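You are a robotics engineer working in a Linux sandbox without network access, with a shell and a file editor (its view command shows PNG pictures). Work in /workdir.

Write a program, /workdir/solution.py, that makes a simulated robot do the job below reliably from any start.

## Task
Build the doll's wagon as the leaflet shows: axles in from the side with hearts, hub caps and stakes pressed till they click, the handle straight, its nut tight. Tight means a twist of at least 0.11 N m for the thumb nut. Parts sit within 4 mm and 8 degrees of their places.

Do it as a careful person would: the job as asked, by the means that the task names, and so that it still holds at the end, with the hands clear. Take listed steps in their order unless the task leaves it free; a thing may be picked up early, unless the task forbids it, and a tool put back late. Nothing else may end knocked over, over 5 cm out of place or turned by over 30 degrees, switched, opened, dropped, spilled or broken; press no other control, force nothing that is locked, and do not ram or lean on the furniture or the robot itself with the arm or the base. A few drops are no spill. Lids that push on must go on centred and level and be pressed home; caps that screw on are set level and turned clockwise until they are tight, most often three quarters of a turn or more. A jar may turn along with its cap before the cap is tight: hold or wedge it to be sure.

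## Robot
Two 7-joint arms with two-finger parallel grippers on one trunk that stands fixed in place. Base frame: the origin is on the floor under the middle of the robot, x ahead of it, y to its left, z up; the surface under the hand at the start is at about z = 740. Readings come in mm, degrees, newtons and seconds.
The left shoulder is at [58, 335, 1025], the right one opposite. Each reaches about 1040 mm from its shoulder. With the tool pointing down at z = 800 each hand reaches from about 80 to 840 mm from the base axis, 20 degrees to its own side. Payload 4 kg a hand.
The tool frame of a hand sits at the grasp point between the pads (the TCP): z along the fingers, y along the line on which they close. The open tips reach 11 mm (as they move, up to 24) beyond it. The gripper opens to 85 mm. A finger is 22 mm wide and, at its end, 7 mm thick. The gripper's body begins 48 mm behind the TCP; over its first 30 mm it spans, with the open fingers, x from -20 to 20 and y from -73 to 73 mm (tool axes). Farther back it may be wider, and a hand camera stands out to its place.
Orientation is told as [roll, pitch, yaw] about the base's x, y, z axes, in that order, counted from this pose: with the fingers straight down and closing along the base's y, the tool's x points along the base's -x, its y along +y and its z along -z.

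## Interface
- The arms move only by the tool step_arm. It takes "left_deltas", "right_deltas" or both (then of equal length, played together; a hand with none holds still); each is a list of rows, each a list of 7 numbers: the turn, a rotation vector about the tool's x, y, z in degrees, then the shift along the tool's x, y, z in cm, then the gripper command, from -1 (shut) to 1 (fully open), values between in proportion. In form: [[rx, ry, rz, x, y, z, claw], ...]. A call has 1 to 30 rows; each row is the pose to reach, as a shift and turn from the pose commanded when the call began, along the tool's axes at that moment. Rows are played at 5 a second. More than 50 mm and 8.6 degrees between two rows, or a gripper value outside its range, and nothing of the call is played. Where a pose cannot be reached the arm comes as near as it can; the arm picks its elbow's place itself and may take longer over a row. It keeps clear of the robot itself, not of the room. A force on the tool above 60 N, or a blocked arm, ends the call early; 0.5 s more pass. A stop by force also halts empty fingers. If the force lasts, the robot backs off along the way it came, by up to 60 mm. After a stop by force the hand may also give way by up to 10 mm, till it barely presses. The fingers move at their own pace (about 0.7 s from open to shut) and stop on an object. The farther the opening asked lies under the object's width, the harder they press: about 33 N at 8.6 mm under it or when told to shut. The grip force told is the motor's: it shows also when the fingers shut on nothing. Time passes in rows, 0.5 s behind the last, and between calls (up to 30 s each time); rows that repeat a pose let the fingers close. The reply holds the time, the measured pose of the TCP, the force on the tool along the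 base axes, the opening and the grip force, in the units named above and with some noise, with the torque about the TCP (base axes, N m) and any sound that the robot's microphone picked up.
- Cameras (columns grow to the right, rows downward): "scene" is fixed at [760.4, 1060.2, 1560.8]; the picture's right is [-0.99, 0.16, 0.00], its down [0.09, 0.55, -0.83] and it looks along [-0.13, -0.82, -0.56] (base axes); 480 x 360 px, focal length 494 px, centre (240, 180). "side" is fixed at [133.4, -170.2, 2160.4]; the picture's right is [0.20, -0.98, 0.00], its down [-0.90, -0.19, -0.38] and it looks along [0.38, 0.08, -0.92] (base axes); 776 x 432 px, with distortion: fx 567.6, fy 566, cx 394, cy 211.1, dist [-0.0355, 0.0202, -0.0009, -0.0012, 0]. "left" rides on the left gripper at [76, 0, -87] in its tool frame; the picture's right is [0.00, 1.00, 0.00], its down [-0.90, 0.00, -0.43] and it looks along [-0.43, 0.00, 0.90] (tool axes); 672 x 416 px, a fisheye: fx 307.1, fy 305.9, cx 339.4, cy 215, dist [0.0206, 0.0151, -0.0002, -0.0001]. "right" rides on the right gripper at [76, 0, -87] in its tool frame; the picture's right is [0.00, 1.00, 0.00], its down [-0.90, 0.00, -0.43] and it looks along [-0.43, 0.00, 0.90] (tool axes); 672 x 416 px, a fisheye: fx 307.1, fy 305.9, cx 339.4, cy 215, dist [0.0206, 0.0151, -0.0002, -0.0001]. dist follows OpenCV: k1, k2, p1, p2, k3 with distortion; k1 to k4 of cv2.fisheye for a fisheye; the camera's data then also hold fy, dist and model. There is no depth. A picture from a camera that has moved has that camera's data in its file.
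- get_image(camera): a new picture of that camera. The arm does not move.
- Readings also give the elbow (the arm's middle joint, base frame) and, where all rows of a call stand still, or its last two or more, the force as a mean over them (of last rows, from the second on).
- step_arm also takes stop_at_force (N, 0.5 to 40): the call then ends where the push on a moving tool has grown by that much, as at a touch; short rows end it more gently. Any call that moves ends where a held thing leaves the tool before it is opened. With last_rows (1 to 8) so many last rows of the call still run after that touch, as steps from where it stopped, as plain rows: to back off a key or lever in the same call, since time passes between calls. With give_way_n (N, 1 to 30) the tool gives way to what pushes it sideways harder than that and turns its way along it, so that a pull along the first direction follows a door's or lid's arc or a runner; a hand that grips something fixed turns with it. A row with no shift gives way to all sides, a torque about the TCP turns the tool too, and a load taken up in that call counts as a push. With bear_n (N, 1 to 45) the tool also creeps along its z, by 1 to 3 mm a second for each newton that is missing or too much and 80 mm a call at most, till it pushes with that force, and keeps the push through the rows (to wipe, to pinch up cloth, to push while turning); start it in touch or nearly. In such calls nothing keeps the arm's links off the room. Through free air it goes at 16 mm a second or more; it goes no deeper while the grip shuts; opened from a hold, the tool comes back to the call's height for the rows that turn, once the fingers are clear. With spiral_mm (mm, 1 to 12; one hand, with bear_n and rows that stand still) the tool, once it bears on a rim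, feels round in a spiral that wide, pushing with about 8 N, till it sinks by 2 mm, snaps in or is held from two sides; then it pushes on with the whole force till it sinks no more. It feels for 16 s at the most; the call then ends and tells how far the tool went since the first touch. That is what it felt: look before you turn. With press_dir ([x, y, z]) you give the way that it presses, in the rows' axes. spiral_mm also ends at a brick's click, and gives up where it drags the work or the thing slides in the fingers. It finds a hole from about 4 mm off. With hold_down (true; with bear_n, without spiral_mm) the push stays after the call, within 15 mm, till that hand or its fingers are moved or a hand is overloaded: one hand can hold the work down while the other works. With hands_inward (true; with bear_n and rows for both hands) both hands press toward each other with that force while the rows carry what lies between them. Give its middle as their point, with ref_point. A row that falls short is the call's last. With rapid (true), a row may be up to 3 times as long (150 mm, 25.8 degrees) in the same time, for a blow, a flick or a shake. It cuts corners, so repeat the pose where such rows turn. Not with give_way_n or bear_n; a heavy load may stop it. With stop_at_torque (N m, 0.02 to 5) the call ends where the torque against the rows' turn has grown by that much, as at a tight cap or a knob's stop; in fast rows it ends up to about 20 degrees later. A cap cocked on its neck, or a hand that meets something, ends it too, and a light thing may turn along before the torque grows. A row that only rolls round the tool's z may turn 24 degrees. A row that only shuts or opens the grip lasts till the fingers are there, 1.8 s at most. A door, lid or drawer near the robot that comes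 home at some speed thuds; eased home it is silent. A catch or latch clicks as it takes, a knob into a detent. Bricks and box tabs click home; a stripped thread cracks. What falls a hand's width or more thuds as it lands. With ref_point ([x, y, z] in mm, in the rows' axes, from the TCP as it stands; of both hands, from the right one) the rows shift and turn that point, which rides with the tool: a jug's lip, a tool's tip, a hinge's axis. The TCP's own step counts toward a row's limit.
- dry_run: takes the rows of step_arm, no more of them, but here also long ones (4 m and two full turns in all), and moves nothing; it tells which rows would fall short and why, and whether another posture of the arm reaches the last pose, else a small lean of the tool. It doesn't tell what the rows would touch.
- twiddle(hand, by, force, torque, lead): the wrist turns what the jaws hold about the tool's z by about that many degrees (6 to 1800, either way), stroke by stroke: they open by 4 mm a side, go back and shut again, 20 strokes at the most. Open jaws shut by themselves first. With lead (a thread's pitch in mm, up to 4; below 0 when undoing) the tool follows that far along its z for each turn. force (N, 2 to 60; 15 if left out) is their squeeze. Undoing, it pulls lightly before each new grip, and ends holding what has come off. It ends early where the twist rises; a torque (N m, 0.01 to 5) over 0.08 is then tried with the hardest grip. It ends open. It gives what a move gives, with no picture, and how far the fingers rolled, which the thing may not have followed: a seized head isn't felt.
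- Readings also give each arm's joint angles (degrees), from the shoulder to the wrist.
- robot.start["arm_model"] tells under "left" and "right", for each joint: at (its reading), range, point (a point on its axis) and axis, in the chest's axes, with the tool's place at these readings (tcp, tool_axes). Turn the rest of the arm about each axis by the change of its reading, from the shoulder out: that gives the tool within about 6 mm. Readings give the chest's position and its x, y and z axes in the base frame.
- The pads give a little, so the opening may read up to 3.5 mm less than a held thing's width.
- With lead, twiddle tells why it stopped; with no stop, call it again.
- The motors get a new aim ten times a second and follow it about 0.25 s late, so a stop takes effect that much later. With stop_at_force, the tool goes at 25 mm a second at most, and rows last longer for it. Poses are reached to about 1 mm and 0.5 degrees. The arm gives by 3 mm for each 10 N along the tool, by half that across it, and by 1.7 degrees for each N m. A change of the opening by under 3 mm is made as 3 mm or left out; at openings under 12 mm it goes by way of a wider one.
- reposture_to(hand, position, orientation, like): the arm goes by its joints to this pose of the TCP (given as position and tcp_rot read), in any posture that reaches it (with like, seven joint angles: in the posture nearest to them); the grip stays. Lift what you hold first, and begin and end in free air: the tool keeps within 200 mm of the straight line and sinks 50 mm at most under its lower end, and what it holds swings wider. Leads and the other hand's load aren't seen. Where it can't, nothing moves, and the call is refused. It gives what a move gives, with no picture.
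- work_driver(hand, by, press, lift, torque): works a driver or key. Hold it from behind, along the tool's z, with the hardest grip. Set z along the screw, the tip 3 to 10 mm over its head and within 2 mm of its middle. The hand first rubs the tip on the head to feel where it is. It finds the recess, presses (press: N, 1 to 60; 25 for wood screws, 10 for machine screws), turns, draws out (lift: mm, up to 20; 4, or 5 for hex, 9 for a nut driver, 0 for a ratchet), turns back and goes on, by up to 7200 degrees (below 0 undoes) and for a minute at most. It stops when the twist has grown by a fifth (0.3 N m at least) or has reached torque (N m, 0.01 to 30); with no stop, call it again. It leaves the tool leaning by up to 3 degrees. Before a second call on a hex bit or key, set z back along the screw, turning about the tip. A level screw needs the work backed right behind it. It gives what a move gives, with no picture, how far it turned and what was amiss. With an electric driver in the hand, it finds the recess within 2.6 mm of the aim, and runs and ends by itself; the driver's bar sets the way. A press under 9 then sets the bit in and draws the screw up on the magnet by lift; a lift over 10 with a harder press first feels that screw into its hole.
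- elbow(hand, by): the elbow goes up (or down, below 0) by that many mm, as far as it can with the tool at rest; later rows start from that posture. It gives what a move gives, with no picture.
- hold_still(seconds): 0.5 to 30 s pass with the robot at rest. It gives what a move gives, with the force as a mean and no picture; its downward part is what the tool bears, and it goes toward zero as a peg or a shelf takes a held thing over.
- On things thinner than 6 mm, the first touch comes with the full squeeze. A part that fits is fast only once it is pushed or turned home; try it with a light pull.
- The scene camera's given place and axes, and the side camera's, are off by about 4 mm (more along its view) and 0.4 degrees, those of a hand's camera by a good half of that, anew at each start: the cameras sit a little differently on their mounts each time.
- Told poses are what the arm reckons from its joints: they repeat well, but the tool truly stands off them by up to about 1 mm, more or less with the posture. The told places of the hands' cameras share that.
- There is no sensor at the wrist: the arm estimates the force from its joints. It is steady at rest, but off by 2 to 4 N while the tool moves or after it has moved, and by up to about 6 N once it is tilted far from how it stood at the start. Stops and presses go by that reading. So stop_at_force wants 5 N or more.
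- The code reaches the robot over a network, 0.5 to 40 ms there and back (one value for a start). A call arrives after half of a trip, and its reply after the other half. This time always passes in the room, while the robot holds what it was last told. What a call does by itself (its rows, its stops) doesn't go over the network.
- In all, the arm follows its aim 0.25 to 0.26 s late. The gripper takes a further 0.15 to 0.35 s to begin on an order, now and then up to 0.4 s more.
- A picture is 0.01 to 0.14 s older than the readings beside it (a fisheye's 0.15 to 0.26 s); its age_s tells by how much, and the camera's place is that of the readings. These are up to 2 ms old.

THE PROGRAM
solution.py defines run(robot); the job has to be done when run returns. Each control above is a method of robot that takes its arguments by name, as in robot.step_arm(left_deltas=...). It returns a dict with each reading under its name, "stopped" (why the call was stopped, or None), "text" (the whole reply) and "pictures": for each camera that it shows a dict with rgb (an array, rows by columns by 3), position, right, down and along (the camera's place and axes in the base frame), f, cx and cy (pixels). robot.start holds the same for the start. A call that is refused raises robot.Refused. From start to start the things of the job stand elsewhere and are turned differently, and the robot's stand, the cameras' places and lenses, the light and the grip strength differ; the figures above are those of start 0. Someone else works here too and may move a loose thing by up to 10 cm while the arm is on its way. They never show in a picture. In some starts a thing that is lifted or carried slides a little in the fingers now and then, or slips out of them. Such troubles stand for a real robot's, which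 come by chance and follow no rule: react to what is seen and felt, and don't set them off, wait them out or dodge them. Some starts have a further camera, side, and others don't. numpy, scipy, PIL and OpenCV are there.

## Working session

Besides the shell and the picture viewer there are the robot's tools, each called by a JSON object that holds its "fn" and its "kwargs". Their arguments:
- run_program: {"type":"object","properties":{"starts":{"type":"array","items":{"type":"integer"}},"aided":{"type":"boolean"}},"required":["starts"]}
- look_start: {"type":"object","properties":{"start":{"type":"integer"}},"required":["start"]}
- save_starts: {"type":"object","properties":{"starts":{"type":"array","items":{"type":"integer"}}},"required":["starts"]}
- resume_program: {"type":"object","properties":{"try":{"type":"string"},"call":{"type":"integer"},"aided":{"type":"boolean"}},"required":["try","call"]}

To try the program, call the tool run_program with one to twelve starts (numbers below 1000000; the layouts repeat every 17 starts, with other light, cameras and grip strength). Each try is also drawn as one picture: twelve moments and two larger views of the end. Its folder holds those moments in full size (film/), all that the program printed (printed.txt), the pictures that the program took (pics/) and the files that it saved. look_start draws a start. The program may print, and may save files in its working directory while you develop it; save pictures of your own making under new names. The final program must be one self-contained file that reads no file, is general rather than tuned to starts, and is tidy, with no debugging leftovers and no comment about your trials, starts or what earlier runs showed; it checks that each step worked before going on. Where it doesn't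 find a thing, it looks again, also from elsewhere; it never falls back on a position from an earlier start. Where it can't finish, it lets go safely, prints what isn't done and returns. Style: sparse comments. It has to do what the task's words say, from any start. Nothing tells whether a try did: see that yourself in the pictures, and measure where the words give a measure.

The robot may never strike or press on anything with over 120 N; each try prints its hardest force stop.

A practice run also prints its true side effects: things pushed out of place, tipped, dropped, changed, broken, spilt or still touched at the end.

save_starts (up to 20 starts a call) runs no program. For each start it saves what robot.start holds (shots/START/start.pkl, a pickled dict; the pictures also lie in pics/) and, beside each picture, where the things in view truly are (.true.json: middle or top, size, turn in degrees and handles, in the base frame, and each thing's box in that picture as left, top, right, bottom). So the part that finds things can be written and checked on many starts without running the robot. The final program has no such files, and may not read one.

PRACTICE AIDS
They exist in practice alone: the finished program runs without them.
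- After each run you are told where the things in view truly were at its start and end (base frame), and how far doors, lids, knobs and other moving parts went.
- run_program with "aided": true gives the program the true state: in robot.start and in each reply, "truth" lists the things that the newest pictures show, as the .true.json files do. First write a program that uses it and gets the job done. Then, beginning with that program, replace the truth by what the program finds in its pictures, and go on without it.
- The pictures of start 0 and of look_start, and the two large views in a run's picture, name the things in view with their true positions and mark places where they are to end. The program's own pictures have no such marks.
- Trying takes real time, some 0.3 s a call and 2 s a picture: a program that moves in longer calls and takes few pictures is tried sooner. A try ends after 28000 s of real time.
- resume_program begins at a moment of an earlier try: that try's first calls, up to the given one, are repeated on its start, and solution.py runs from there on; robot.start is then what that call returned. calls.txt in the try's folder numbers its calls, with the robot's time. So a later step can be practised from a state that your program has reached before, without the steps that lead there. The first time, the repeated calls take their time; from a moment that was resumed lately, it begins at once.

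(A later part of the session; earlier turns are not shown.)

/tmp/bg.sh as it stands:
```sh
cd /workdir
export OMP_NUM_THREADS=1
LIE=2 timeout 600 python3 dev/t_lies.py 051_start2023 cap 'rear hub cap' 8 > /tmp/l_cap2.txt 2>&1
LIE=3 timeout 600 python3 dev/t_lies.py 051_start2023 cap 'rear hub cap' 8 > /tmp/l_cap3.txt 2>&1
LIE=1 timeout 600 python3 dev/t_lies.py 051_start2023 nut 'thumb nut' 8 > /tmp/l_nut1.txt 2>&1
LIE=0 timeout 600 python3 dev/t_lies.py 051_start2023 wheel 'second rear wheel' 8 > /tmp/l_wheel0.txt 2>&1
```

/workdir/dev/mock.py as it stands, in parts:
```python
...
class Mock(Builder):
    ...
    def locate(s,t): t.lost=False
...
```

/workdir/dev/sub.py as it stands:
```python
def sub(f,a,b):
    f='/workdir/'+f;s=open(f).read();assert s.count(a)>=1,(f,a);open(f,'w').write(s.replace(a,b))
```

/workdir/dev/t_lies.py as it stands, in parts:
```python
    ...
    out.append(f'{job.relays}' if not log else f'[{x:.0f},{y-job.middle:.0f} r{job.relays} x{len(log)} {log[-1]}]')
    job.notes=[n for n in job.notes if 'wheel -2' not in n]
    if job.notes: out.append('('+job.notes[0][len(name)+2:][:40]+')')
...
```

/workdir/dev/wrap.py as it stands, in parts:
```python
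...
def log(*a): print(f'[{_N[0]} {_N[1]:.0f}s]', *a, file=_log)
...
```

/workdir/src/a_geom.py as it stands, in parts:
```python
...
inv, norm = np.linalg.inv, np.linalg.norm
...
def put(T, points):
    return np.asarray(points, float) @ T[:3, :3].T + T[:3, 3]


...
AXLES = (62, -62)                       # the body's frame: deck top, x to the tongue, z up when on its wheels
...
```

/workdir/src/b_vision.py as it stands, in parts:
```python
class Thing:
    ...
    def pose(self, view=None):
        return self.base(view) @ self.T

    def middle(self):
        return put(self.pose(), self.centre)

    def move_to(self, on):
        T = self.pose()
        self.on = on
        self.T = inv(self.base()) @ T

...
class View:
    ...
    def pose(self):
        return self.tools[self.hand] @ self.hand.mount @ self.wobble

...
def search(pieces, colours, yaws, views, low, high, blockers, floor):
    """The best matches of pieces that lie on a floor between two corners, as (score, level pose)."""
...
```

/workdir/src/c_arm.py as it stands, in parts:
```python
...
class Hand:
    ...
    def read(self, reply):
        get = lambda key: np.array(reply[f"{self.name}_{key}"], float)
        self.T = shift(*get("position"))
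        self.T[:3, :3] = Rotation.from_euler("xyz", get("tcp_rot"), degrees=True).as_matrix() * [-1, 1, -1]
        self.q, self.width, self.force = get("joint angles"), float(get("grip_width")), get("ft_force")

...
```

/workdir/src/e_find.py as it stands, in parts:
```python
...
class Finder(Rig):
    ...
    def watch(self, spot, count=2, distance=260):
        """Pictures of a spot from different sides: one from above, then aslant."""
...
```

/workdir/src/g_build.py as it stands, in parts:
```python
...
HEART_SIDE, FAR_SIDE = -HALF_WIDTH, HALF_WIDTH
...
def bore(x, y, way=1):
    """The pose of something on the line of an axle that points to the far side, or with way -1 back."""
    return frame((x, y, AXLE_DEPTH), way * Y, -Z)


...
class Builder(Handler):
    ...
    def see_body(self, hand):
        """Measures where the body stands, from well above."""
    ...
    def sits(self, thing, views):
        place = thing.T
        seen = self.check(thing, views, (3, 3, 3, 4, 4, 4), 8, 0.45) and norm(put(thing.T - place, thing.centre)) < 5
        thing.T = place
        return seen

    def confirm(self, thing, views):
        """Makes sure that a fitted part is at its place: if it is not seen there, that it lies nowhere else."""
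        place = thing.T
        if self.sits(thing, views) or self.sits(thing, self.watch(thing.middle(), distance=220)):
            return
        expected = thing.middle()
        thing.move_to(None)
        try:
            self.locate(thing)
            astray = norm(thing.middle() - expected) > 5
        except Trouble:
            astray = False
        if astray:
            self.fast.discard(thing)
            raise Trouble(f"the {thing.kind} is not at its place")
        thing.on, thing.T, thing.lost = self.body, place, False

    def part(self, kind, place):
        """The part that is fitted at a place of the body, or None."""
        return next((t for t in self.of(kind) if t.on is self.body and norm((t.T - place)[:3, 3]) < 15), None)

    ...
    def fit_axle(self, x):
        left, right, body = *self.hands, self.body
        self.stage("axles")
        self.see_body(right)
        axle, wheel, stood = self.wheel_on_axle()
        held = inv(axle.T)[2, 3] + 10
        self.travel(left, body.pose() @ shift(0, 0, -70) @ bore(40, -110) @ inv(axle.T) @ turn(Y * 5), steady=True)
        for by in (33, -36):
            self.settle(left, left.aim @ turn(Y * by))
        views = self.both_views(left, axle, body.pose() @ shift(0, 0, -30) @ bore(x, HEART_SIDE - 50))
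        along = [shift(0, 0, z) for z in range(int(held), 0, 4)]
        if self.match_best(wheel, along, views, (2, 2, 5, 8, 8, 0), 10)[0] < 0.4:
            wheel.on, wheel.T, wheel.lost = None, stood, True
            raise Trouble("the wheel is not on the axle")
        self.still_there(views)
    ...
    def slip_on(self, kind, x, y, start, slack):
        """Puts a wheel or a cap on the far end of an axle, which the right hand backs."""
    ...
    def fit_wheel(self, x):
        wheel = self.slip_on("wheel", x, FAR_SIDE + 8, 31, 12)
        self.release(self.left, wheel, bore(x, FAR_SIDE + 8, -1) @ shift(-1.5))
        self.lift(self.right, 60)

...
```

{"fn": "run_program", "kwargs": {"starts": [2029,2031,2033,2034,2035,2036,2037,2038]}}

```text
start 2029: the program ran to its end; ended at 2542 s after 1239 calls; force stops 0; side effects: none; picture: runs/054_start2029/film.png
truly, at the start (base frame, mm): doll wagon body middle [617.0, -167.0, 768.0], turned 91.0 degrees; wagon axle middle [694.0, 229.0, 761.0], turned 157.0 degrees; wagon wheel middle [537.0, 240.0, 774.0], turned -96.0 degrees; wagon wheel middle [529.0, 161.0, 774.0], turned -96.0 degrees; wagon axle middle [734.0, 212.0, 761.0], turned 157.0 degrees; wagon wheel middle [593.0, 235.0, 774.0], turned -96.0 degrees; wagon wheel middle [585.0, 155.0, 774.0], turned -96.0 degrees; long side rail middle [431.0, -368.0, 745.0], turned -12.0 degrees; short end rail middle [733.0, -552.0, 745.0], turned -117.0 degrees; long side rail middle [447.0, -506.0, 745.0], turned 143.0 degrees; short end rail middle [766.0, -437.0, 745.0], turned -164.0 degrees; wagon handle middle [466.0, -62.0, 744.0], turned 99.0 degrees; hub cap middle [662.0, 19.0, 746.0], turned -62.0 degrees; hub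 cap middle [803.0, 171.0, 746.0], turned -102.0 degrees; corner stake middle [595.0, 5.0, 748.0], turned 147.0 degrees; corner stake middle [551.0, -402.0, 748.0], turned 18.0 degrees
truly, at the end (base frame, mm): doll wagon body middle [493.0, -121.0, 782.0], turned 78.0 degrees; wagon axle middle [500.0, -96.0, 767.0], turned 78.0 degrees; wagon wheel middle [560.0, -109.0, 768.0], turned -102.0 degrees; wagon wheel middle [411.0, -204.0, 768.0], turned -103.0 degrees; wagon axle middle [474.0, -217.0, 767.0], turned -102.0 degrees; wagon wheel middle [535.0, -229.0, 768.0], turned -102.0 degrees; wagon wheel middle [436.0, -83.0, 768.0], turned -102.0 degrees; long side rail middle [446.0, -147.0, 827.0], turned 78.0 degrees; short end rail middle [504.0, -71.0, 837.0], turned 168.0 degrees; long side rail middle [526.0, -164.0, 827.0], turned 78.0 degrees; short end rail middle [468.0, -241.0, 837.0], turned -12.0 degrees; wagon handle middle [525.0, 22.0, 784.0], turned 77.0 degrees; hub cap middle [422.0, -80.0, 767.0], turned -102.0 degrees; hub cap middle [397.0, -201.0, 767.0], turned -102.0 degrees; corner stake middle [427.0, -233.0, 826.0], turned 47.0 degrees; corner stake middle [545.0, -80.0, 826.0], turned -116.0 degrees
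handle: the fingers missed the handle
left: [] 2517

start 2031: the program ran to its end; ended at 2429 s after 1222 calls; force stops 0; side effects: none; picture: runs/054_start2031/film.png
truly, at the start (base frame, mm): doll wagon body middle [619.0, -58.0, 768.0], turned 90.0 degrees; wagon axle middle [674.0, 248.0, 761.0], turned -180.0 degrees; wagon wheel middle [515.0, 249.0, 774.0], turned -69.0 degrees; wagon wheel middle [544.0, 174.0, 774.0], turned -69.0 degrees; wagon axle middle [718.0, 248.0, 761.0], turned -180.0 degrees; wagon wheel middle [567.0, 269.0, 774.0], turned -69.0 degrees; wagon wheel middle [596.0, 194.0, 774.0], turned -69.0 degrees; long side rail middle [568.0, -344.0, 745.0], turned -4.0 degrees; short end rail middle [808.0, -457.0, 745.0], turned 53.0 degrees; long side rail middle [560.0, -390.0, 745.0], turned 1.0 degrees; short end rail middle [567.0, -463.0, 745.0], turned -24.0 degrees; wagon handle middle [397.0, -133.0, 744.0], turned 21.0 degrees; hub cap middle [755.0, 349.0, 746.0], turned 111.0 degrees; hub cap middle [724.0, 100.0, 746.0], turned -13.0 degrees; corner stake middle [483.0, 94.0, 748.0], turned 139.0 degrees; corner stake middle [698.0, -221.0, 748.0], turned 151.0 degrees
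truly, at the end (base frame, mm): doll wagon body middle [498.0, -120.0, 782.0], turned 71.0 degrees; wagon axle middle [467.0, -212.0, 767.0], turned -108.0 degrees; wagon wheel middle [406.0, -192.0, 768.0], turned -110.0 degrees; wagon wheel middle [527.0, -232.0, 768.0], turned 71.0 degrees; wagon axle middle [508.0, -96.0, 767.0], turned 71.0 degrees; wagon wheel middle [446.0, -75.0, 768.0], turned -108.0 degrees; wagon wheel middle [566.0, -116.0, 768.0], turned 71.0 degrees; long side rail middle [526.0, -167.0, 827.0], turned 71.0 degrees; short end rail middle [516.0, -71.0, 837.0], turned -19.0 degrees; long side rail middle [448.0, -140.0, 827.0], turned -109.0 degrees; short end rail middle [459.0, -235.0, 837.0], turned 161.0 degrees; wagon handle middle [547.0, 19.0, 784.0], turned 70.0 degrees; hub cap middle [433.0, -70.0, 767.0], turned -109.0 degrees; hub cap middle [393.0, -188.0, 767.0], turned -108.0 degrees; corner stake middle [498.0, -250.0, 826.0], turned -48.0 degrees; corner stake middle [419.0, -223.0, 826.0], turned 56.0 degrees
front rail: something slipped from the right hand
left: [] 2405

start 2033: the program ran to its end; ended at 2419 s after 1182 calls; force stops 0; side effects: none; picture: runs/054_start2033/film.png
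truly, at the start (base frame, mm): doll wagon body middle [616.0, -53.0, 768.0], turned 91.0 degrees; wagon axle middle [656.0, 201.0, 761.0], turned 165.0 degrees; wagon wheel middle [526.0, 277.0, 774.0], turned -89.0 degrees; wagon wheel middle [528.0, 197.0, 774.0], turned -89.0 degrees; wagon axle middle [698.0, 190.0, 761.0], turned 165.0 degrees; wagon wheel middle [582.0, 278.0, 774.0], turned -89.0 degrees; wagon wheel middle [584.0, 198.0, 774.0], turned -89.0 degrees; long side rail middle [567.0, -395.0, 745.0], turned 1.0 degrees; short end rail middle [839.0, -437.0, 745.0], turned -21.0 degrees; long side rail middle [442.0, -483.0, 745.0], turned 9.0 degrees; short end rail middle [647.0, -525.0, 745.0], turned -124.0 degrees; wagon handle middle [456.0, -235.0, 744.0], turned -154.0 degrees; hub cap middle [807.0, 164.0, 746.0], turned 170.0 degrees; hub cap middle [443.0, 203.0, 746.0], turned -60.0 degrees; corner stake middle [549.0, -340.0, 748.0], turned -141.0 degrees; corner stake middle [462.0, -8.0, 748.0], turned -136.0 degrees
truly, at the end (base frame, mm): doll wagon body middle [490.0, -120.0, 782.0], turned 80.0 degrees; wagon axle middle [475.0, -217.0, 767.0], turned -100.0 degrees; wagon wheel middle [556.0, -106.0, 768.0], turned -100.0 degrees; wagon wheel middle [411.0, -206.0, 768.0], turned -100.0 degrees; wagon axle middle [497.0, -95.0, 767.0], turned 80.0 degrees; wagon wheel middle [537.0, -227.0, 768.0], turned -99.0 degrees; wagon wheel middle [433.0, -84.0, 768.0], turned -100.0 degrees; long side rail middle [525.0, -163.0, 827.0], turned 80.0 degrees; short end rail middle [499.0, -71.0, 837.0], turned 170.0 degrees; long side rail middle [444.0, -148.0, 827.0], turned 80.0 degrees; short end rail middle [470.0, -241.0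, 837.0], turned -10.0 degrees; wagon handle middle [515.0, 26.0, 784.0], turned 81.0 degrees; hub cap middle [419.0, -82.0, 767.0], turned -100.0 degrees; hub cap middle [397.0, -204.0, 767.0], turned -100.0 degrees; corner stake middle [540.0, -77.0, 826.0], turned -39.0 degrees; corner stake middle [429.0, -234.0, 826.0], turned 79.0 degrees
left: [] 2396

start 2034: the program ran to its end; ended at 2531 s after 1186 calls; force stops 0; side effects: none; picture: runs/054_start2034/film.png
truly, at the start (base frame, mm): doll wagon body middle [582.0, -157.0, 768.0], turned 90.0 degrees; wagon axle middle [692.0, 185.0, 761.0], turned 168.0 degrees; wagon wheel middle [546.0, 224.0, 774.0], turned -99.0 degrees; wagon wheel middle [534.0, 145.0, 774.0], turned -99.0 degrees; wagon axle middle [735.0, 176.0, 761.0], turned 168.0 degrees; wagon wheel middle [601.0, 216.0, 774.0], turned -99.0 degrees; wagon wheel middle [589.0, 137.0, 774.0], turned -99.0 degrees; long side rail middle [870.0, -474.0, 745.0], turned -101.0 degrees; short end rail middle [691.0, -238.0, 745.0], turned -82.0 degrees; long side rail middle [548.0, -533.0, 745.0], turned -10.0 degrees; short end rail middle [729.0, -388.0, 745.0], turned -97.0 degrees; wagon handle middle [483.0, -398.0, 744.0], turned -11.0 degrees; hub cap middle [557.0, 38.0, 746.0], turned 33.0 degrees; hub cap middle [676.0, -127.0, 746.0], turned 39.0 degrees; corner stake middle [642.0, -404.0, 748.0], turned 158.0 degrees; corner stake middle [800.0, -403.0, 748.0], turned -55.0 degrees
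truly, at the end (base frame, mm): doll wagon body middle [482.0, -108.0, 782.0], turned 91.0 degrees; wagon axle middle [483.0, -82.0, 767.0], turned 91.0 degrees; wagon wheel middle [544.0, -82.0, 768.0], turned -90.0 degrees; wagon wheel middle [546.0, -205.0, 768.0], turned -89.0 degrees; wagon axle middle [484.0, -206.0, 767.0], turned -89.0 degrees; wagon wheel middle [420.0, -207.0, 768.0], turned -90.0 degrees; wagon wheel middle [418.0, -83.0, 768.0], turned -90.0 degrees; long side rail middle [441.0, -143.0, 827.0], turned 91.0 degrees; short end rail middle [481.0, -57.0, 837.0], turned 0.0 degrees; long side rail middle [523.0, -143.0, 827.0], turned -89.0 degrees; short end rail middle [483.0, -230.0, 837.0], turned 1.0 degrees; wagon handle middle [480.0, 40.0, 784.0], turned 92.0 degrees; hub cap middle [405.0, -207.0, 767.0], turned -89.0 degrees; hub cap middle [404.0, -83.0, 767.0], turned 91.0 degrees; corner stake middle [525.0, -230.0, 826.0], turned -105.0 degrees; corner stake middle [523.0, -56.0, 826.0], turned -41.0 degrees
left: [] 2507

start 2035: the program ran to its end; ended at 1682 s after 870 calls; force stops 0; side effects: none; picture: runs/054_start2035/film.png
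truly, at the start (base frame, mm): doll wagon body middle [655.0, -101.0, 768.0], turned 90.0 degrees; wagon axle middle [699.0, 207.0, 761.0], turned -179.0 degrees; wagon wheel middle [532.0, 195.0, 774.0], turned -73.0 degrees; wagon wheel middle [555.0, 118.0, 774.0], turned -73.0 degrees; wagon axle middle [743.0, 208.0, 761.0], turned -179.0 degrees; wagon wheel middle [586.0, 211.0, 774.0], turned -73.0 degrees; wagon wheel middle [609.0, 135.0, 774.0], turned -73.0 degrees; long side rail middle [645.0, -387.0, 745.0], turned 0.0 degrees; short end rail middle [541.0, -286.0, 745.0], turned -105.0 degrees; long side rail middle [766.0, -512.0, 745.0], turned -140.0 degrees; short end rail middle [597.0, -536.0, 745.0], turned 149.0 degrees; wagon handle middle [706.0, -333.0, 744.0], turned 5.0 degrees; hub cap middle [553.0, -103.0, 746.0], turned -32.0 degrees; hub cap middle [762.0, 43.0, 746.0], turned -166.0 degrees; corner stake middle [803.0, -25.0, 748.0], turned 74.0 degrees; corner stake middle [795.0, -277.0, 748.0], turned -28.0 degrees
truly, at the end (base frame, mm): doll wagon body middle [683.0, 37.0, 776.0], turned -20.0 degrees; wagon axle middle [596.0, 82.0, 799.0], turned 150.0 degrees; wagon wheel middle [616.0, 141.0, 802.0], turned 166.0 degrees; wagon wheel middle [730.0, 86.0, 794.0], turned 163.0 degrees; wagon axle middle [709.0, 27.0, 790.0], turned 147.0 degrees; wagon wheel middle [687.0, -31.0, 784.0], turned -11.0 degrees; wagon wheel middle [542.0, -49.0, 747.0], turned 165.0 degrees; long side rail middle [645.0, -387.0, 745.0], turned 0.0 degrees; short end rail middle [541.0, -286.0, 745.0], turned -105.0 degrees; long side rail middle [766.0, -512.0, 745.0], turned -140.0 degrees; short end rail middle [597.0, -536.0, 745.0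], turned 149.0 degrees; wagon handle middle [706.0, -333.0, 744.0], turned 5.0 degrees; hub cap middle [450.0, 162.0, 746.0], turned 140.0 degrees; hub cap middle [762.0, 44.0, 746.0], turned -166.0 degrees; corner stake middle [803.0, -25.0, 748.0], turned 74.0 degrees; corner stake middle [795.0, -277.0, 748.0], turned -28.0 degrees
second rear wheel: the wheel is not at its place
second rear wheel: the wagon is not where it was
second rear wheel: the wheel is not where it was
second rear wheel: the wagon is not where it was
second rear wheel: the body is nowhere to be seen
second rear wheel: the body is nowhere to be seen
second rear wheel: the body is nowhere to be seen
halt troubles 1682

start 2036: the program ran to its end; ended at 2565 s after 1273 calls; force stops 0; side effects: none; picture: runs/054_start2036/film.png
truly, at the start (base frame, mm): doll wagon body middle [605.0, -65.0, 768.0], turned 94.0 degrees; wagon axle middle [690.0, 294.0, 761.0], turned 172.0 degrees; wagon wheel middle [420.0, 200.0, 774.0], turned -57.0 degrees; wagon wheel middle [464.0, 133.0, 774.0], turned -57.0 degrees; wagon axle middle [734.0, 288.0, 761.0], turned 172.0 degrees; wagon wheel middle [467.0, 230.0, 774.0], turned -57.0 degrees; wagon wheel middle [511.0, 163.0, 774.0], turned -57.0 degrees; long side rail middle [446.0, -196.0, 745.0], turned 96.0 degrees; short end rail middle [712.0, -293.0, 745.0], turned -115.0 degrees; long side rail middle [458.0, -421.0, 745.0], turned 135.0 degrees; short end rail middle [852.0, -316.0, 745.0], turned -169.0 degrees; wagon handle middle [555.0, -269.0, 744.0], turned -16.0 degrees; hub cap middle [698.0, -85.0, 746.0], turned 112.0 degrees; hub cap middle [742.0, 53.0, 746.0], turned -69.0 degrees; corner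 stake middle [668.0, -313.0, 748.0], turned 145.0 degrees; corner stake middle [488.0, -54.0, 748.0], turned -93.0 degrees
truly, at the end (base frame, mm): doll wagon body middle [514.0, -111.0, 782.0], turned 80.0 degrees; wagon axle middle [520.0, -86.0, 767.0], turned 79.0 degrees; wagon wheel middle [434.0, -195.0, 768.0], turned -101.0 degrees; wagon wheel middle [559.0, -218.0, 768.0], turned -99.0 degrees; wagon axle middle [498.0, -207.0, 767.0], turned 80.0 degrees; wagon wheel middle [455.0, -74.0, 768.0], turned -100.0 degrees; wagon wheel middle [580.0, -97.0, 768.0], turned 79.0 degrees; long side rail middle [548.0, -154.0, 827.0], turned 80.0 degrees; short end rail middle [492.0, -232.0, 837.0], turned -11.0 degrees; long side rail middle [467.0, -138.0, 827.0], turned -101.0 degrees; short end rail middle [523.0, -61.0, 837.0], turned -11.0 degrees; wagon handle middle [540.0, 34.0, 784.0], turned 80.0 degrees; hub cap middle [420.0, -193.0, 767.0], turned 79.0 degrees; hub cap middle [442.0, -71.0, 767.0], turned 79.0 degrees; corner stake middle [482.0, -53.0, 826.0], turned 34.0 degrees; corner stake middle [533.0, -239.0, 826.0], turned 67.0 degrees
left: [] 2542

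start 2037: the program ran to its end; ended at 2579 s after 1344 calls; force stops 0; side effects: none; picture: runs/054_start2037/film.png
truly, at the start (base frame, mm): doll wagon body middle [658.0, -17.0, 768.0], turned 88.0 degrees; wagon axle middle [620.0, 273.0, 761.0], turned -171.0 degrees; wagon wheel middle [455.0, 236.0, 774.0], turned -76.0 degrees; wagon wheel middle [474.0, 158.0, 774.0], turned -76.0 degrees; wagon axle middle [663.0, 280.0, 761.0], turned -171.0 degrees; wagon wheel middle [509.0, 249.0, 774.0], turned -76.0 degrees; wagon wheel middle [528.0, 172.0, 774.0], turned -76.0 degrees; long side rail middle [548.0, -257.0, 745.0], turned -2.0 degrees; short end rail middle [753.0, -341.0, 745.0], turned -6.0 degrees; long side rail middle [532.0, -412.0, 745.0], turned -13.0 degrees; short end rail middle [870.0, -336.0, 745.0], turned -106.0 degrees; wagon handle middle [462.0, -96.0, 744.0], turned 1.0 degrees; hub cap middle [714.0, 166.0, 746.0], turned 80.0 degrees; hub cap middle [708.0, -209.0, 746.0], turned 166.0 degrees; corner stake middle [830.0, 315.0, 748.0], turned 176.0 degrees; corner stake middle [850.0, 274.0, 748.0], turned -9.0 degrees
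truly, at the end (base frame, mm): doll wagon body middle [492.0, -116.0, 782.0], turned 79.0 degrees; wagon axle middle [498.0, -90.0, 767.0], turned 79.0 degrees; wagon wheel middle [412.0, -200.0, 768.0], turned -101.0 degrees; wagon wheel middle [434.0, -78.0, 768.0], turned -101.0 degrees; wagon axle middle [475.0, -212.0, 767.0], turned 79.0 degrees; wagon wheel middle [558.0, -103.0, 768.0], turned 78.0 degrees; wagon wheel middle [536.0, -223.0, 768.0], turned 79.0 degrees; long side rail middle [527.0, -159.0, 827.0], turned -101.0 degrees; short end rail middle [470.0, -236.0, 837.0], turned -11.0 degrees; long side rail middle [445.0, -142.0, 827.0], turned 79.0 degrees; short end rail middle [502.0, -65.0, 837.0], turned 169.0 degrees; wagon handle middle [520.0, 30.0, 784.0], turned 80.0 degrees; hub cap middle [420.0, -75.0, 767.0], turned -101.0 degrees; hub cap middle [397.0, -197.0, 767.0], turned -101.0 degrees; corner stake middle [428.0, -229.0, 826.0], turned 78.0 degrees; corner stake middle [543.0, -73.0, 826.0], turned -58.0 degrees
rear right stake: something slipped from the left hand
front rail: something slipped from the right hand
left: [] 2554

start 2038: the program ran to its end; ended at 2898 s after 1596 calls; force stops 0; side effects: none; picture: runs/054_start2038/film.png
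truly, at the start (base frame, mm): doll wagon body middle [643.0, 60.0, 768.0], turned 95.0 degrees; wagon axle middle [659.0, 331.0, 761.0], turned -178.0 degrees; wagon wheel middle [528.0, 437.0, 774.0], turned -107.0 degrees; wagon wheel middle [505.0, 361.0, 774.0], turned -107.0 degrees; wagon axle middle [703.0, 332.0, 761.0], turned -178.0 degrees; wagon wheel middle [582.0, 421.0, 774.0], turned -107.0 degrees; wagon wheel middle [559.0, 345.0, 774.0], turned -107.0 degrees; long side rail middle [865.0, -311.0, 745.0], turned -137.0 degrees; short end rail middle [670.0, -183.0, 745.0], turned -167.0 degrees; long side rail middle [450.0, -42.0, 745.0], turned -25.0 degrees; short end rail middle [473.0, -216.0, 745.0], turned 32.0 degrees; wagon handle middle [450.0, 163.0, 744.0], turned 132.0 degrees; hub cap middle [751.0, 222.0, 746.0], turned -136.0 degrees; hub cap middle [563.0, 249.0, 746.0], turned -100.0 degrees; corner stake middle [480.0, -9.0, 748.0], turned -153.0 degrees; corner stake middle [577.0, 231.0, 748.0], turned -84.0 degrees
truly, at the end (base frame, mm): doll wagon body middle [493.0, -110.0, 782.0], turned 79.0 degrees; wagon axle middle [498.0, -85.0, 767.0], turned 79.0 degrees; wagon wheel middle [558.0, -97.0, 768.0], turned -101.0 degrees; wagon wheel middle [412.0, -194.0, 768.0], turned -101.0 degrees; wagon axle middle [476.0, -207.0, 767.0], turned 79.0 degrees; wagon wheel middle [536.0, -218.0, 768.0], turned 80.0 degrees; wagon wheel middle [434.0, -72.0, 768.0], turned -101.0 degrees; long side rail middle [445.0, -137.0, 827.0], turned 79.0 degrees; short end rail middle [470.0, -230.0, 837.0], turned 169.0 degrees; long side rail middle [526.0, -153.0, 827.0], turned -101.0 degrees; short end rail middle [503.0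, -59.0, 837.0], turned -11.0 degrees; wagon handle middle [520.0, 35.0, 784.0], turned 80.0 degrees; hub cap middle [420.0, -70.0, 767.0], turned -101.0 degrees; hub cap middle [399.0, -192.0, 767.0], turned 79.0 degrees; corner stake middle [511.0, -238.0, 826.0], turned 112.0 degrees; corner stake middle [429.0, -223.0, 826.0], turned -42.0 degrees
second rear wheel: something slipped from the left hand
rear right stake: something slipped from the left hand
left: [] 2873
```

View /workdir/runs/054_start2035/film.png

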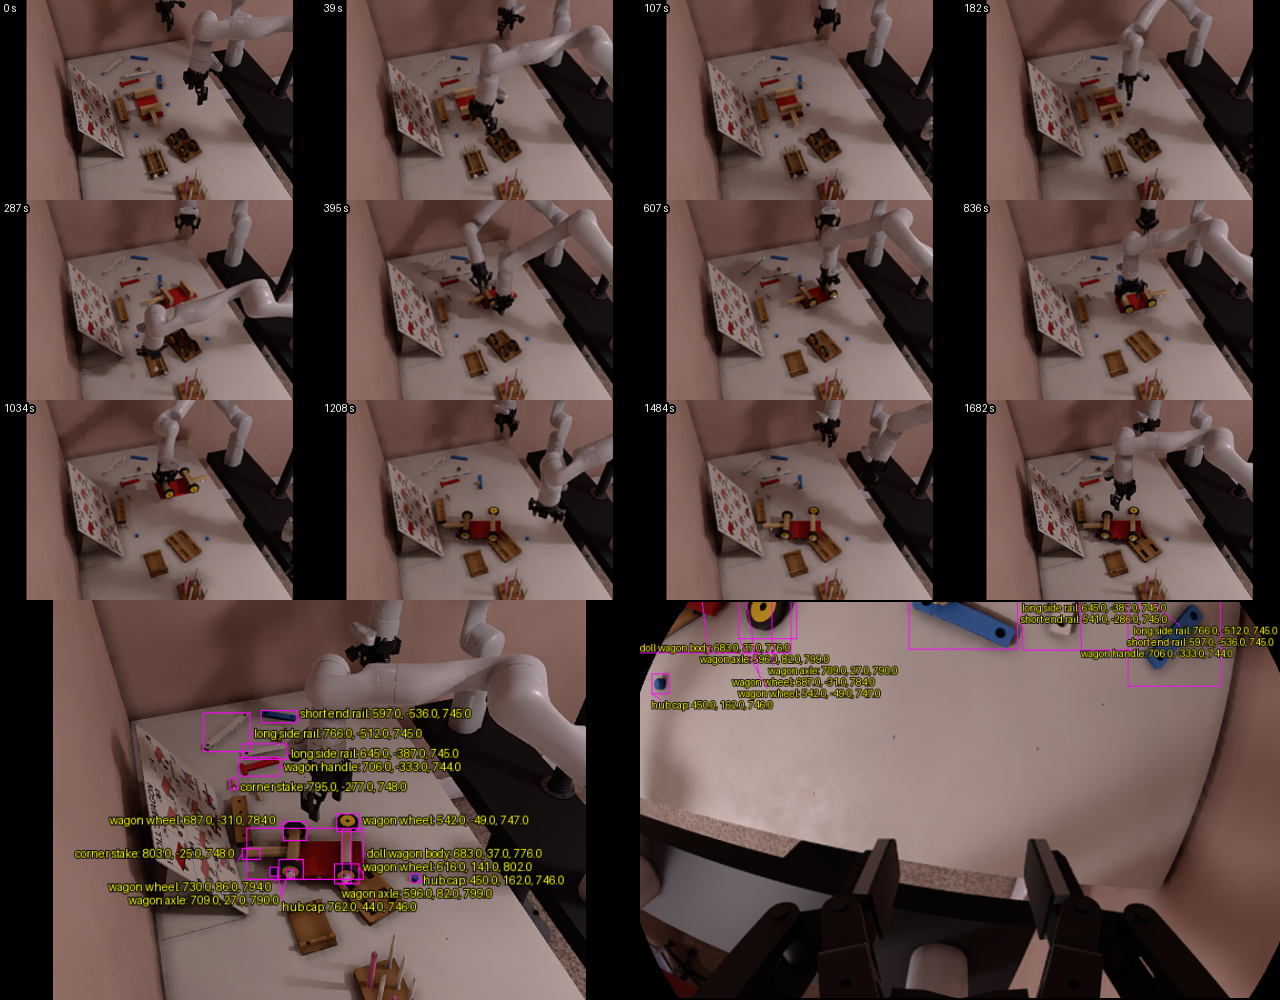

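```bash
cd /workdir; cat /tmp/l_*.txt; ./lg 054_start2035 'STEP|TROUBLE' 190; grep -l leant runs/054*/log.txt
```

```text
[71 132s] STEP front axle
[203 420s] STEP rear axle
[285 583s] STEP second front wheel
[357 721s] STEP second rear wheel
[412 810s] TROUBLE the wheel is not at its place ['_att:2232', 'attempt:2083', 'fit_wheel:1810', 'release:1662', 'confirm:1684']
[417 822s] STEP second rear wheel
[442 863s] TROUBLE the wagon is not where it was ['fit_wheel:1809', 'slip_on:1803', 'g:2212', 'present:1643', 'still_there:1638']
[507 992s] STEP second rear wheel
[549 1073s] TROUBLE the wheel is not where it was ['slip_on:1801', 'fetch:1465', 'g:2212', 'take:1303', 'reach:1284']
[566 1107s] STEP second rear wheel
[593 1158s] TROUBLE the wagon is not where it was ['fit_wheel:1809', 'slip_on:1803', 'g:2212', 'present:1643', 'still_there:1638']
[689 1340s] TROUBLE the body is nowhere to be seen ['_tidied:2228', 'g:2212', 'tidy_up:2062', 'g:2212', 'locate:1069']
[780 1512s] TROUBLE the body is nowhere to be seen ['_tidied:2228', 'g:2212', 'tidy_up:2062', 'g:2212', 'locate:1069']
[870 1682s] TROUBLE the body is nowhere to be seen ['_tidied:2228', 'g:2212', 'tidy_up:2062', 'g:2212', 'locate:1069']cat: '/tmp/l_*.txt': No such file or directory
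```

```bash
cd /workdir && H=90 W=190 SKIP=zzz ./tr 054_start2035 357 620; ls /tmp/bg.sh; pgrep -af t_lies
```

```text
357 STEP second rear wheel
362 fit#45 see_body body on - q=0.85 ok moved [-0.7 -0.1 0. ] [ 0. -0. -0.1] 
362 > take left wheel [608.4 134.2 774. ] slant 90 at [-10.9 0. -6. ] open 78 pen 0.0
369 fit#46 doubt body q=0.90 ok moved [0.1 0. 0. ] [-0. -0. 0.] 
369 fit#47 reach wheel on - q=0.95 ok moved [-0.1 0.4 -0. ] [ 0. -0. 0.3] 
374 > present left wheel [609.1 134.7 833.9]
382 fit#48 doubt body q=0.81 ok moved [0.5 0.1 0. ] [-0. -0. -0.1] 
382 fit#49 in_hand wheel 2 snug final [ 0.1 -0. 1. ] q=1.00/1.00 gain 0 snug [-0.1 0.1 0.6] slid [-0.2 0.1 1. ] 0.0 was now 
382 > push_home right 
387 > insert left wheel [571.5 3.4 804.8]
389 step_ l 24 [571.8 -33.3 796.5] w 55.8 F [0. 1.2 0.2] f5   row 18 FORCE
393 fit#50 sits wheel on body q=0.07 FAIL moved [-0.5 -1.3 0.3] [ 0.9 -0. 0. ] 
404 fit#51 sits wheel on body q=0.32 FAIL moved [-0.1 1.7 3. ] [ 6.2 -0.2 -0.2] 
404 > locate wheel [572. -48.5 782.5]
412 fit#52 doubt body q=0.87 ok moved [ 0. -0. 0.] [-0. -0. -0.] 
412 fit#53 recognise wheel ok propped moved [ 0.1 9.3 -2.9] at [572.1 -39.2 779.6] 
412 TROUBLE the wheel is not at its place release:1662 confirm:1684
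412 > tidy_up
417 fit#54 see_body body on - q=0.83 ok moved [-0.1 0.4 0. ] [ 0. -0. 0.1] 
417 STEP second rear wheel
420 fit#55 see_body body on - q=0.82 ok moved [-0. 0. 0.] [ 0. -0. -0.] 
420 > take left wheel [572.1 -39.2 779.6] slant 90 at [-14.9 0. -6.1] open 78 pen 0.2
426 fit#56 doubt body q=0.76 ok moved [ 0. -0.1 0. ] [ 0. -0. -0.] 
426 fit#57 reach wheel on - q=0.96 ok moved [ 0.1 1.6 -0. ] [0. 0. 0.3] 
431 > present left wheel [572.9 -37.5 839.9]
442 fit#58 doubt body q=0.00 FAIL moved [-0. -0. -0.] [-0. 0. 0.] 
442 TROUBLE the wagon is not where it was present:1643 still_there:1638
442 > tidy_up
443 step_ l 11 [571.5 8.1 802.6] w 55.8 F [ 0.7 -0.6 -0.3] f8   row 6 FORCE
445 > locate body [ 473.6 -110.7 767.9]
457 fit#59 recognise body FAIL moved [0. 0. 0.] at [ 473.6 -110.7 767.9] 
490 fit#60 recognise body FAIL moved [0. 0. 0.] at [ 473.6 -110.7 767.9] 
498 fit#61 recognise body ok propped moved [202.8 169.2 10.3] at [676.4 58.5 778.2] 
498 > locate wheel [571.5 2. 786.9]
507 fit#62 doubt body q=0.77 ok moved [-0.1 -0.2 -0. ] [ 0. 0. -0.2] 
507 fit#63 recognise wheel ok propped moved [-0.3 2.6 -0.2] at [571.1 4.6 786.7] 
507 STEP second rear wheel
507 > take right body [676.4 58.5 778.2] slant 0 at [-62. 0. -50.2] open 42 pen 0.0
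517 fit#64 reach body on - q=0.81 ok moved [ 0.2 -0.6 -0. ] [ 0. 0. -0.2] 
522 > set_down right body [675.8 58.1 837.5]
535 fit#65 leave body on - q=0.82 ok moved [-0.1 -0.5 0. ] [-0. -0. -0.3] 
541 fit#66 see_body body on - q=0.79 ok moved [-0.1 0.5 0. ] [ 0. -0. 0.5] 
541 > take left wheel [571.1 4.6 786.7] slant 83 at [-10.8 0. -7.4] open 78 pen 0.2
549 fit#67 doubt body q=0.70 ok moved [0.4 0.1 0. ] [-0. 0. -0.2] 
549 fit#68 reach wheel on - q=0.03 FAIL moved [-2.1 0.4 0. ] [-0. -0. 0.2] 
549 TROUBLE the wheel is not where it was take:1303 reach:1284
549 > tidy_up
554 fit#69 see_body body on - q=0.78 ok moved [ 0. -0.2 0. ] [ 0. -0. -0.] 
554 > locate wheel [571.1 4.6 786.7]
566 fit#70 doubt body q=0.79 ok moved [0.3 0. 0. ] [-0. -0. -0.1] 
566 fit#71 recognise wheel ok propped moved [ 2.1 -48.7 -7.1] at [573.2 -44. 779.6] 
566 STEP second rear wheel
571 fit#72 see_body body on - q=0.82 ok moved [0. 0. 0.] [ 0. -0. -0.1] 
571 > take left wheel [573.2 -44. 779.6] slant 90 at [-14.9 0. -6. ] open 71 pen 0.8
577 fit#73 doubt body q=0.73 ok moved [ 0.2 -0.1 0. ] [ 0. -0. -0.1] 
577 fit#74 reach wheel on - q=0.96 ok moved [-0. 0.9 -0. ] [0. 0. 0.1] 
582 > present left wheel [573.1 -43.2 839. ]
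593 fit#75 doubt body q=0.01 FAIL moved [0. 0. 0.] [-0. -0. 0.] 
593 TROUBLE the wagon is not where it was present:1643 still_there:1638
593 > tidy_up
594 step_ l 11 [571.2 10. 804.3] w 55.8 F [-2.8 -0.8 0.9] f8   row 6 FORCE
596 > locate body [ 473.8 -110.1 767.9]
608 fit#76 recognise body FAIL moved [0. 0. 0.] at [ 473.8 -110.1 767.9] 
/tmp/bg.sh
```

```bash
cd /workdir && cat > dev/s_ins.py <<'E'
import re,glob,collections
out=collections.defaultdict(list)
for f in sorted(glob.glob('runs/04[679]*/log.txt')+glob.glob('runs/05[14]*/log.txt')):
    L=open(f).read().split('\n')
    for i,l in enumerate(L):
        m=re.search(r'> insert \w+ ([a-z ]+) \[',l)
        if m:
            k=m.group(1).strip(); tries=[]
            for l2 in L[i+1:i+120]:
                if 'fit#' in l2 or '> ' in l2 or 'TROUBLE' in l2: break
                if "'stop_at_force': 5" in l2:
                    r=re.search(r'stopped in row (\d+)',l2); n=re.search(r'step_ \w (\d+)',l2)
                    tries.append((r.group(1) if r else 'end')+'/'+n.group(1))
            out[k].append(' '.join(tries))
for k,v in out.items(): print(k,len(v),sorted(collections.Counter(v).items(),key=lambda x:-x[1]))
E
python3 dev/s_ins.py; grep -A3 "> insert left wheel" runs/054_start2035/log.txt | cut -c1-330
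```

```text
axle 79 [('end/28 end/13', 48), ('end/28 end/14', 11), ('end/28 end/12', 7), ('end/28 end/5', 6), ('end/28 end/6', 3), ('9/28 9/28 end/28 end/13', 1), ('10/28 10/28 13/28 14/28 end/28 end/13', 1), ('7/28 7/28 9/28 10/28 11/28 12/28 14/28 13/28 15/28 17/28 17/28 18/28 18/28', 1), ('end/28 12/12', 1)]
wheel 78 [('end/24', 77), ('18/24', 1)]
cap 75 [('end/15', 35), ('15/15', 30), ('14/15', 9), ('12/15 10/15 end/15', 1)]
stake 147 [('end/12', 123), ('12/12', 19), ('7/12 7/12 6/12 end/12', 1), ('7/12 7/12 8/12 9/12 10/12 9/12 9/12 10/12 9/12 8/12 end/12', 1), ('8/12 7/12 7/12 8/12 7/12 7/12 end/12', 1), ('10/12 12/12', 1), ('8/12 7/12 7/12 8/12 7/12 12/12', 1)]
long rail 72 [('end/25', 59), ('end/24', 12), ('25/25', 1)]
short rail 72 [('end/18', 70), ('18/18', 2)]
[350 708s] > insert left wheel     [447.3   2.8 805.1]
[351 709s]     step_ l 5 [447.6 -10.8 795.6] w 55.8 F [-0.4  1.1 -0.1] q [  42   44    2   91   -2   45 -130]   
[352 714s]     step_ l 24 [447.4 -41.2 795.9] w 55.8 F [-1.3  2.7 -0.1] q [  45   46    2   86   -2   48 -132] {'stop_at_force': 5}  
[353 716s]     step_ l 3 [447.4 -41.2 795.9] w 78.5 F [-1.3  2.6  0.1] q [  45   46    2   86   -2   48 -132]   
--
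[387 773s] > insert left wheel     [571.5   3.4 804.8]
[388 774s]     step_ l 5 [572.  -12.2 796.4] w 55.8 F [-2.5  2.5  0.5] q [  40   55   13   66  -13   60 -116]   
[389 778s]     step_ l 24 [571.8 -33.3 796.5] w 55.8 F [0.  1.2 0.2] q [  41   57   14   62  -13   62 -118] {'stop_at_force': 5} {'stopped in row 18 (left hand)': "the force on the tool changed by as much as was asked; the commanded pose now lies on the row's line, as far along as the tool got"} stopped in row 18 (left hand): th
[390 780s]     step_ l 3 [571.9 -33.4 796.6] w 78.5 F [0.1 1.1 0.4] q [  41   57   14   62  -13   62 -118]   
```

```bash
cd /workdir && python3 - <<'E'
exec(open('dev/sub.py').read())
sub('src/g_build.py','''wheel = self.slip_on("wheel", x, FAR_SIDE + 8, 31, 12)''','''wheel = self.slip_on("wheel", x, FAR_SIDE + 8, 31, 4)''')
sub('src/g_build.py','''        """Makes sure that a fitted part is at its place: if it is not seen there, that it lies nowhere else."""
        place = thing.T
        if self.sits(thing, views) or self.sits(thing, self.watch(thing.middle(), distance=220)):
            return
        expected = thing.middle()
        thing.move_to(None)
        try:
            self.locate(thing)
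            astray = norm(thing.middle() - expected) > 5
''','''        """Makes sure that a fitted part is at its place: if it is not seen there, that it lies nowhere else.
        A wheel may be anywhere along its axle."""
        place, expected = thing.T, thing.pose()
        if self.sits(thing, views) or self.sits(thing, self.watch(thing.middle(), distance=220)):
            return
        thing.move_to(None)
        try:
            self.locate(thing)
            off = put(inv(expected), thing.middle()) - thing.centre
            astray = norm(off * (1, 1, 0.15 if thing.kind == "wheel" else 1)) > 5
''')
sub('src/g_build.py','''        self.see_body(right)
        places = [bore(x, y, -1)''','''        self.see_body(right)
        for wheel in filter(None, (self.part("wheel", bore(end, FAR_SIDE + 7)) for end in AXLES)):
            self.confirm(wheel, [self.overview])
        places = [bore(x, y, -1)''')
E
export OMP_NUM_THREADS=1
(LIE=2 timeout 550 python3 -u dev/t_lies.py 051_start2023 cap 'rear hub cap' 8 > /tmp/l_cap2.txt 2>&1 &
LIE=3 timeout 550 python3 -u dev/t_lies.py 051_start2023 cap 'rear hub cap' 8 > /tmp/l_cap3.txt 2>&1; wait); tail /tmp/l_cap*.txt
```

```text
==> /tmp/l_cap2.txt <==

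==> /tmp/l_cap3.txt <==
cap 3 2 (HANDS 3 ['slip_on1808', 'insert1653'] le) 1 (WRAP left ['take1303', 'reach1290'] [  2) 1 [814,-390 r6 x5 the cap cannot be taken] 1 (HANDS 3 ['slip_on1808', 'insert1653'] le) 1 (HANDS 3 ['slip_on1808', 'insert1653'] le) 1 (HANDS 3 ['slip_on1808', 'insert1653'] le) [713,-70 r5 x5 the cap cannot be taken]
```

```bash
cd /workdir && H=30 W=190 ./tr 054_start2029 $(./lg 054_start2029 'STEP handle' | head -1 | sed 's/^\[\([0-9]*\).*/\1/') 9999 | head -24
```

```text
972 fit#129 sits short rail on body q=0.98 ok moved [ 0.6 0.1 -1.4] [ 1.1 0.7 -0.1] 
972 STEP handle
975 fit#130 see_body body on - q=0.85 ok moved [-0.1 0.4 0. ] [-0. -0. -0.1] 
975 > take left handle [329.8 -15.5 744.5] slant 180 at [ 2. -0. 25.9] open 36 pen 0.0
981 fit#132 reach handle on - q=0.93 ok moved [ 0.5 -0.7 -0. ] [ 0. -0. 0.1] 
986 TROUBLE the fingers missed the handle take:1303 reach:1297
986 > tidy_up
992 fit#133 see_body body on - q=0.84 ok moved [ 0.2 -0.1 0. ] [-0. -0. 0.1] 
992 > locate handle [330.3 -16.2 744.5]
1002 fit#135 recognise handle ok moved [-80.3 -17. -0.5] at [250. -33.1 744. ] 
1010 fit#136 recognise handle ok moved [ 1.7 0.7 -0. ] at [251.8 -32.5 744. ] 
1010 STEP handle
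1015 fit#137 see_body body on - q=0.84 ok moved [ 0.1 -0. 0. ] [-0. -0. 0.] 
1015 > take left handle [251.8 -32.5 744. ] slant 178 at [ 1.9 0.7 26. ] open 36 pen 0.0
1022 fit#139 reach handle on - q=0.96 ok moved [-0.5 0.7 -0. ] [-0. -0. 0.2] 
1027 > present left handle [251.8 -30.9 803.5]
1042 fit#141 in_hand handle 2 snug final [-0.2 0.3 -0.8] q=0.78/0.79 gain 4 snug [-0. 0.2 -0.5] slid [ 0.3 0.4 -1. ] 0.9 was now 
1057 step_ l 12 [505.9 -15.5 827.8] w 22.1 F [ 0.9 -0.4 1.2] f5   row 8 FORCE
1062 STEP thumb nut
1068 fit#142 see_body body on - q=0.74 ok moved [ 1. -3.1 0. ] [-0. 0. -2.9] 
1068 fit#143 recognise body ok moved [ 0. -0. -0.] at [ 488.8 -124.1 781.8] 
1068 fit#144 see_handle handle on body q=0.86 ok moved [-1.3 0.8 -1.7] [0. 2.3 1.9] 
1074 fit#145 see_body body on - q=0.71 ok moved [-0.3 -0.1 -0. ] [-0. 0. -0.1] 
1074 > take right nut [ 713.1 -353.1 747.1] slant 180 at [-0. -0. 31.1] open 38 pen 0.0
```

```bash
cd /workdir && sed -i "s/^    job.notes=\[n for n in job.notes if 'wheel -2' not in n\]/    if os.environ.get('V'): print(round(x),round(y-job.middle),out[-1],round(time.time()-t0),flush=True)\n&/" dev/t_lies.py && export OMP_NUM_THREADS=1 && (V=1 LIE=2 timeout 560 python3 -u dev/t_lies.py 051_start2023 cap 'rear hub cap' 8 > /tmp/l_a.txt 2>&1 &
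V=1 LIE=2 timeout 560 python3 -u dev/t_lies.py 051_start2024 cap 'front hub cap' 8 5 > /tmp/l_b.txt 2>&1; wait); tail /tmp/l_[ab].txt; cat dev/mock.py | head -90
```

```text
==> /tmp/l_a.txt <==
682 -177 [682,-177 r9 x5 the cap cannot be taken] 111
310 312 [310,312 r5 x5 the cap cannot be taken] 58
861 314 [861,314 r5 x5 the cap cannot be taken] 29
814 -390 [814,-390 r6 x5 the cap cannot be taken] 49
405 357 [405,357 r5 x5 the cap cannot be taken] 62

==> /tmp/l_b.txt <==
783 307 [783,307 r5 x5 the cap cannot be taken] 35
471 -371 [471,-371 r17 x4 RELAYS] 260
545 -379 [545,-379 r6 x5 the cap cannot be taken] 80
561 457 [561,457 r5 x5 the cap cannot be taken] 9
exec(open('/workdir/dev/maps.py').read().split("if __name__")[0])
import traceback
class Mock(Builder):
    def __init__(s,path,seed=0):
        j=load(path);s.__dict__.update(j.__dict__)
        s.clicks=0;s.zones={};s.daring=0.;s.dice=np.random.default_rng(1);s.places={};s.fast=set();s.overview=None;s.inspected=False
        s.middle=s.of('block')[0].T[1,3];s.t=0;s.expect={};s.notes=[];s.stroke=0;s.step='';s.relays=0;s.target=None;s.ims=[]
        for t in s.things: t.lost=t.propped=False
        for h in s.hands:
            h.free=h.aim;h.opening=85.;n=Hand(pickle.load(open('/workdir/shots/%s/start.pkl'%path.split('start')[1].split('/')[0],'rb')),h.name);h.berth,h.parked,h.links=n.berth,n.parked,n.links
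        flats=[p for t in s.of(*FLATS) for p in t.pieces()]
        rng=np.random.default_rng(seed)
        if seed:
            for t in s.of(*FLATS,'cap','nut','stake'):
                for _ in range(50):
                    T=t.T;t.T=shift(*rng.normal(0,35,2),0)@about(t.middle(),turn(Z*rng.uniform(0,360)))@T
                    p=t.middle()
                    if 340<p[0]<890 and norm(p[:2]-[58,0])<940 and separation(t.pieces(),[p for o in s.scene() if o is not t for p in o.pieces()],8)>=8: break
                    t.T=T
            flats=[p for t in s.of(*FLATS) for p in t.pieces()]
        for t in s.of('stake'):
            p=t.middle();T=level(p[0],p[1],heading(t.T[:3,2]))@LIES['stake'][0][0]
            if separation([(x,T) for x in t.solids],flats,0)<-2: t.propped=True
            else: t.T=T
    def note(s,*a):
        m=s.step+': '+' '.join(map(str,a))
        if m not in s.notes: s.notes.append(m)
    def call(s,control,**k):
        r={'stopped':None,'text':''};s.t+=.55
        if control=='twiddle':
            s.stroke+=1;s.t+=4
            if s.stroke>5: r['stopped']='torque asked for';s.t+=27*6
        if control=='reposture_to':
            h=getattr(s,k['hand']);h.q=np.array(k['like']);0
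        if control=='step_arm':
            for h in s.hands:
                rows=k.get(h.name+'_deltas')
                if not rows: continue
                s.t+=.2*len(rows)
                w=(rows[0][6]+1)*42.5
                if w>0: s.expect[h]=0 if h.claw>-1 and h.width<w-1 and s.target is None else s.expect.get(h,0)
                h.width=w if w>0 else s.expect.get(h,0)
                prev=np.eye(4)
                for i,row in enumerate(rows):
                    D=shift(*np.array(row[3:6])*10)@turn(row[:3]);T=h.aim@D;E=inv(prev)@D;prev=D
                    if norm(E[:3,3])>50 or norm(turn_of(E))>8.6 and not (norm(turn_of(E)[:2])<.1 and norm(turn_of(E))<24): s.note('ROW TOO LONG',round(norm(E[:3,3])),round(norm(turn_of(E)),1))
                    if i==len(rows)-1 or i%4==3 and not s.travelling:
                        q,st=h.posture(T)
                        if q is None or st>1.15: s.note('STRAIN',h.name,round(st,1),T[:3,3].round(-1),None if q is None else q.round(-1))
                        if q is not None:
                            if abs(q[6]-h.q[6])>250 and not s.travelling: s.note('WRAP',h.name,s.where(),q.round(),h.q.round())
                            h.q=q
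                        if not s.travelling:
                            P=h.pieces(T,h.width,h.q)
                            for o in s.scene()+[TOP]:
                                if not o.rides(h) and o is not s.target:
                                    g=separation(P,o.pieces(),0)
                                    if g<-1.5 and not(s.step.startswith(('press','handle')) and o.kind in('stake','body')) and not(o.kind in('cap','axle') and h.width==0) and not (o.kind=='wheel' and s.step.endswith('axle') and 'let_go' in str(s.where())): s.note('HIT',h.name,o.kind,round(g),s.where(),[i for i,p in enumerate(P) if separation([p],o.pieces(),0)<0],T[:3,3].round())
                            g=separation(P,s.other(h).pieces(),8)
                            if g<4: s.note('HANDS',round(g),s.where(),h.name,T[:3,3].round(),h.q.round(),s.other(h).T[:3,3].round())
                h.T=T
        return r
    travelling=False
    def where(s): return [f.name+str(f.lineno) for f in traceback.extract_stack() if f.filename=='lib' and f.name not in('play','lines','line','settle','build')][-2:]
    def travel(s,*a,**k):
        was,s.travelling=s.travelling,True
        try: super().travel(*a,**k)
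        except Trouble as e:
            h,T=a[:2];q=h.posture(T)[0];st=[f.name+str(f.lineno) for f in traceback.extract_stack()[-5:-1]]
            if q is not None:
                ld=[(x,T@inv(h.T)@P) for t in s.load(h) for x,P in t.pieces()];w=max(h.width,42.5*(h.claw+1))
                G=lambda P:{o.kind:round(g) for o in s.scene()+[TOP,TRUNK] if not o.rides(h) and (g:=separation(P,o.pieces(),20))<20}|{'other':round(separation(P,s.other(h).pieces(),99))}
                s.note(e,h.name,st,'from',h.T[:3,3].round(),h.q.round(),G(h.pieces()),'to',T[:3,3].round(),q.round(),G(h.pieces(T,w,q)),'load',G(ld),s.other(h).busy)
                if os.environ.get('WAY') and not s.ims[9:]:
                    s.ims+=[s.ims[0]]*9;leg=s.leg(h,h.T,h.q,T,q,k.get('steady',False));print('DIRECT',leg is not None)
                    for P,qq in (list(zip(*leg))[::3] if leg else []):
                        print(P[:3,3].round(),G(h.pieces(P,w,qq)+[(x,P@inv(h.T)@Q) for t in s.load(h) for x,Q in t.pieces()]))
            raise
        finally: s.travelling=was
    def reach(s,h,t,g,*a):
        s.expect[h]=g.width;s.target=t;super().reach(h,t,g,*a)
    def let_go(s,h,*a):
        super().let_go(h,*a);s.expect[h]=0
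    def look(s,h): s.t+=.6;return 'view'
    def match(s,t,v,give=None,*a):
        return 1.,100-(abs(t.T[2,3]+69) if t.kind=='wheel' and t.on and t.on is not s.body else 0)
    def both_views(s,h,t,T):
        v=super().both_views(h,t,T)
        if len(v)<2: s.note('ONE VIEW',t.kind)
        return v
```

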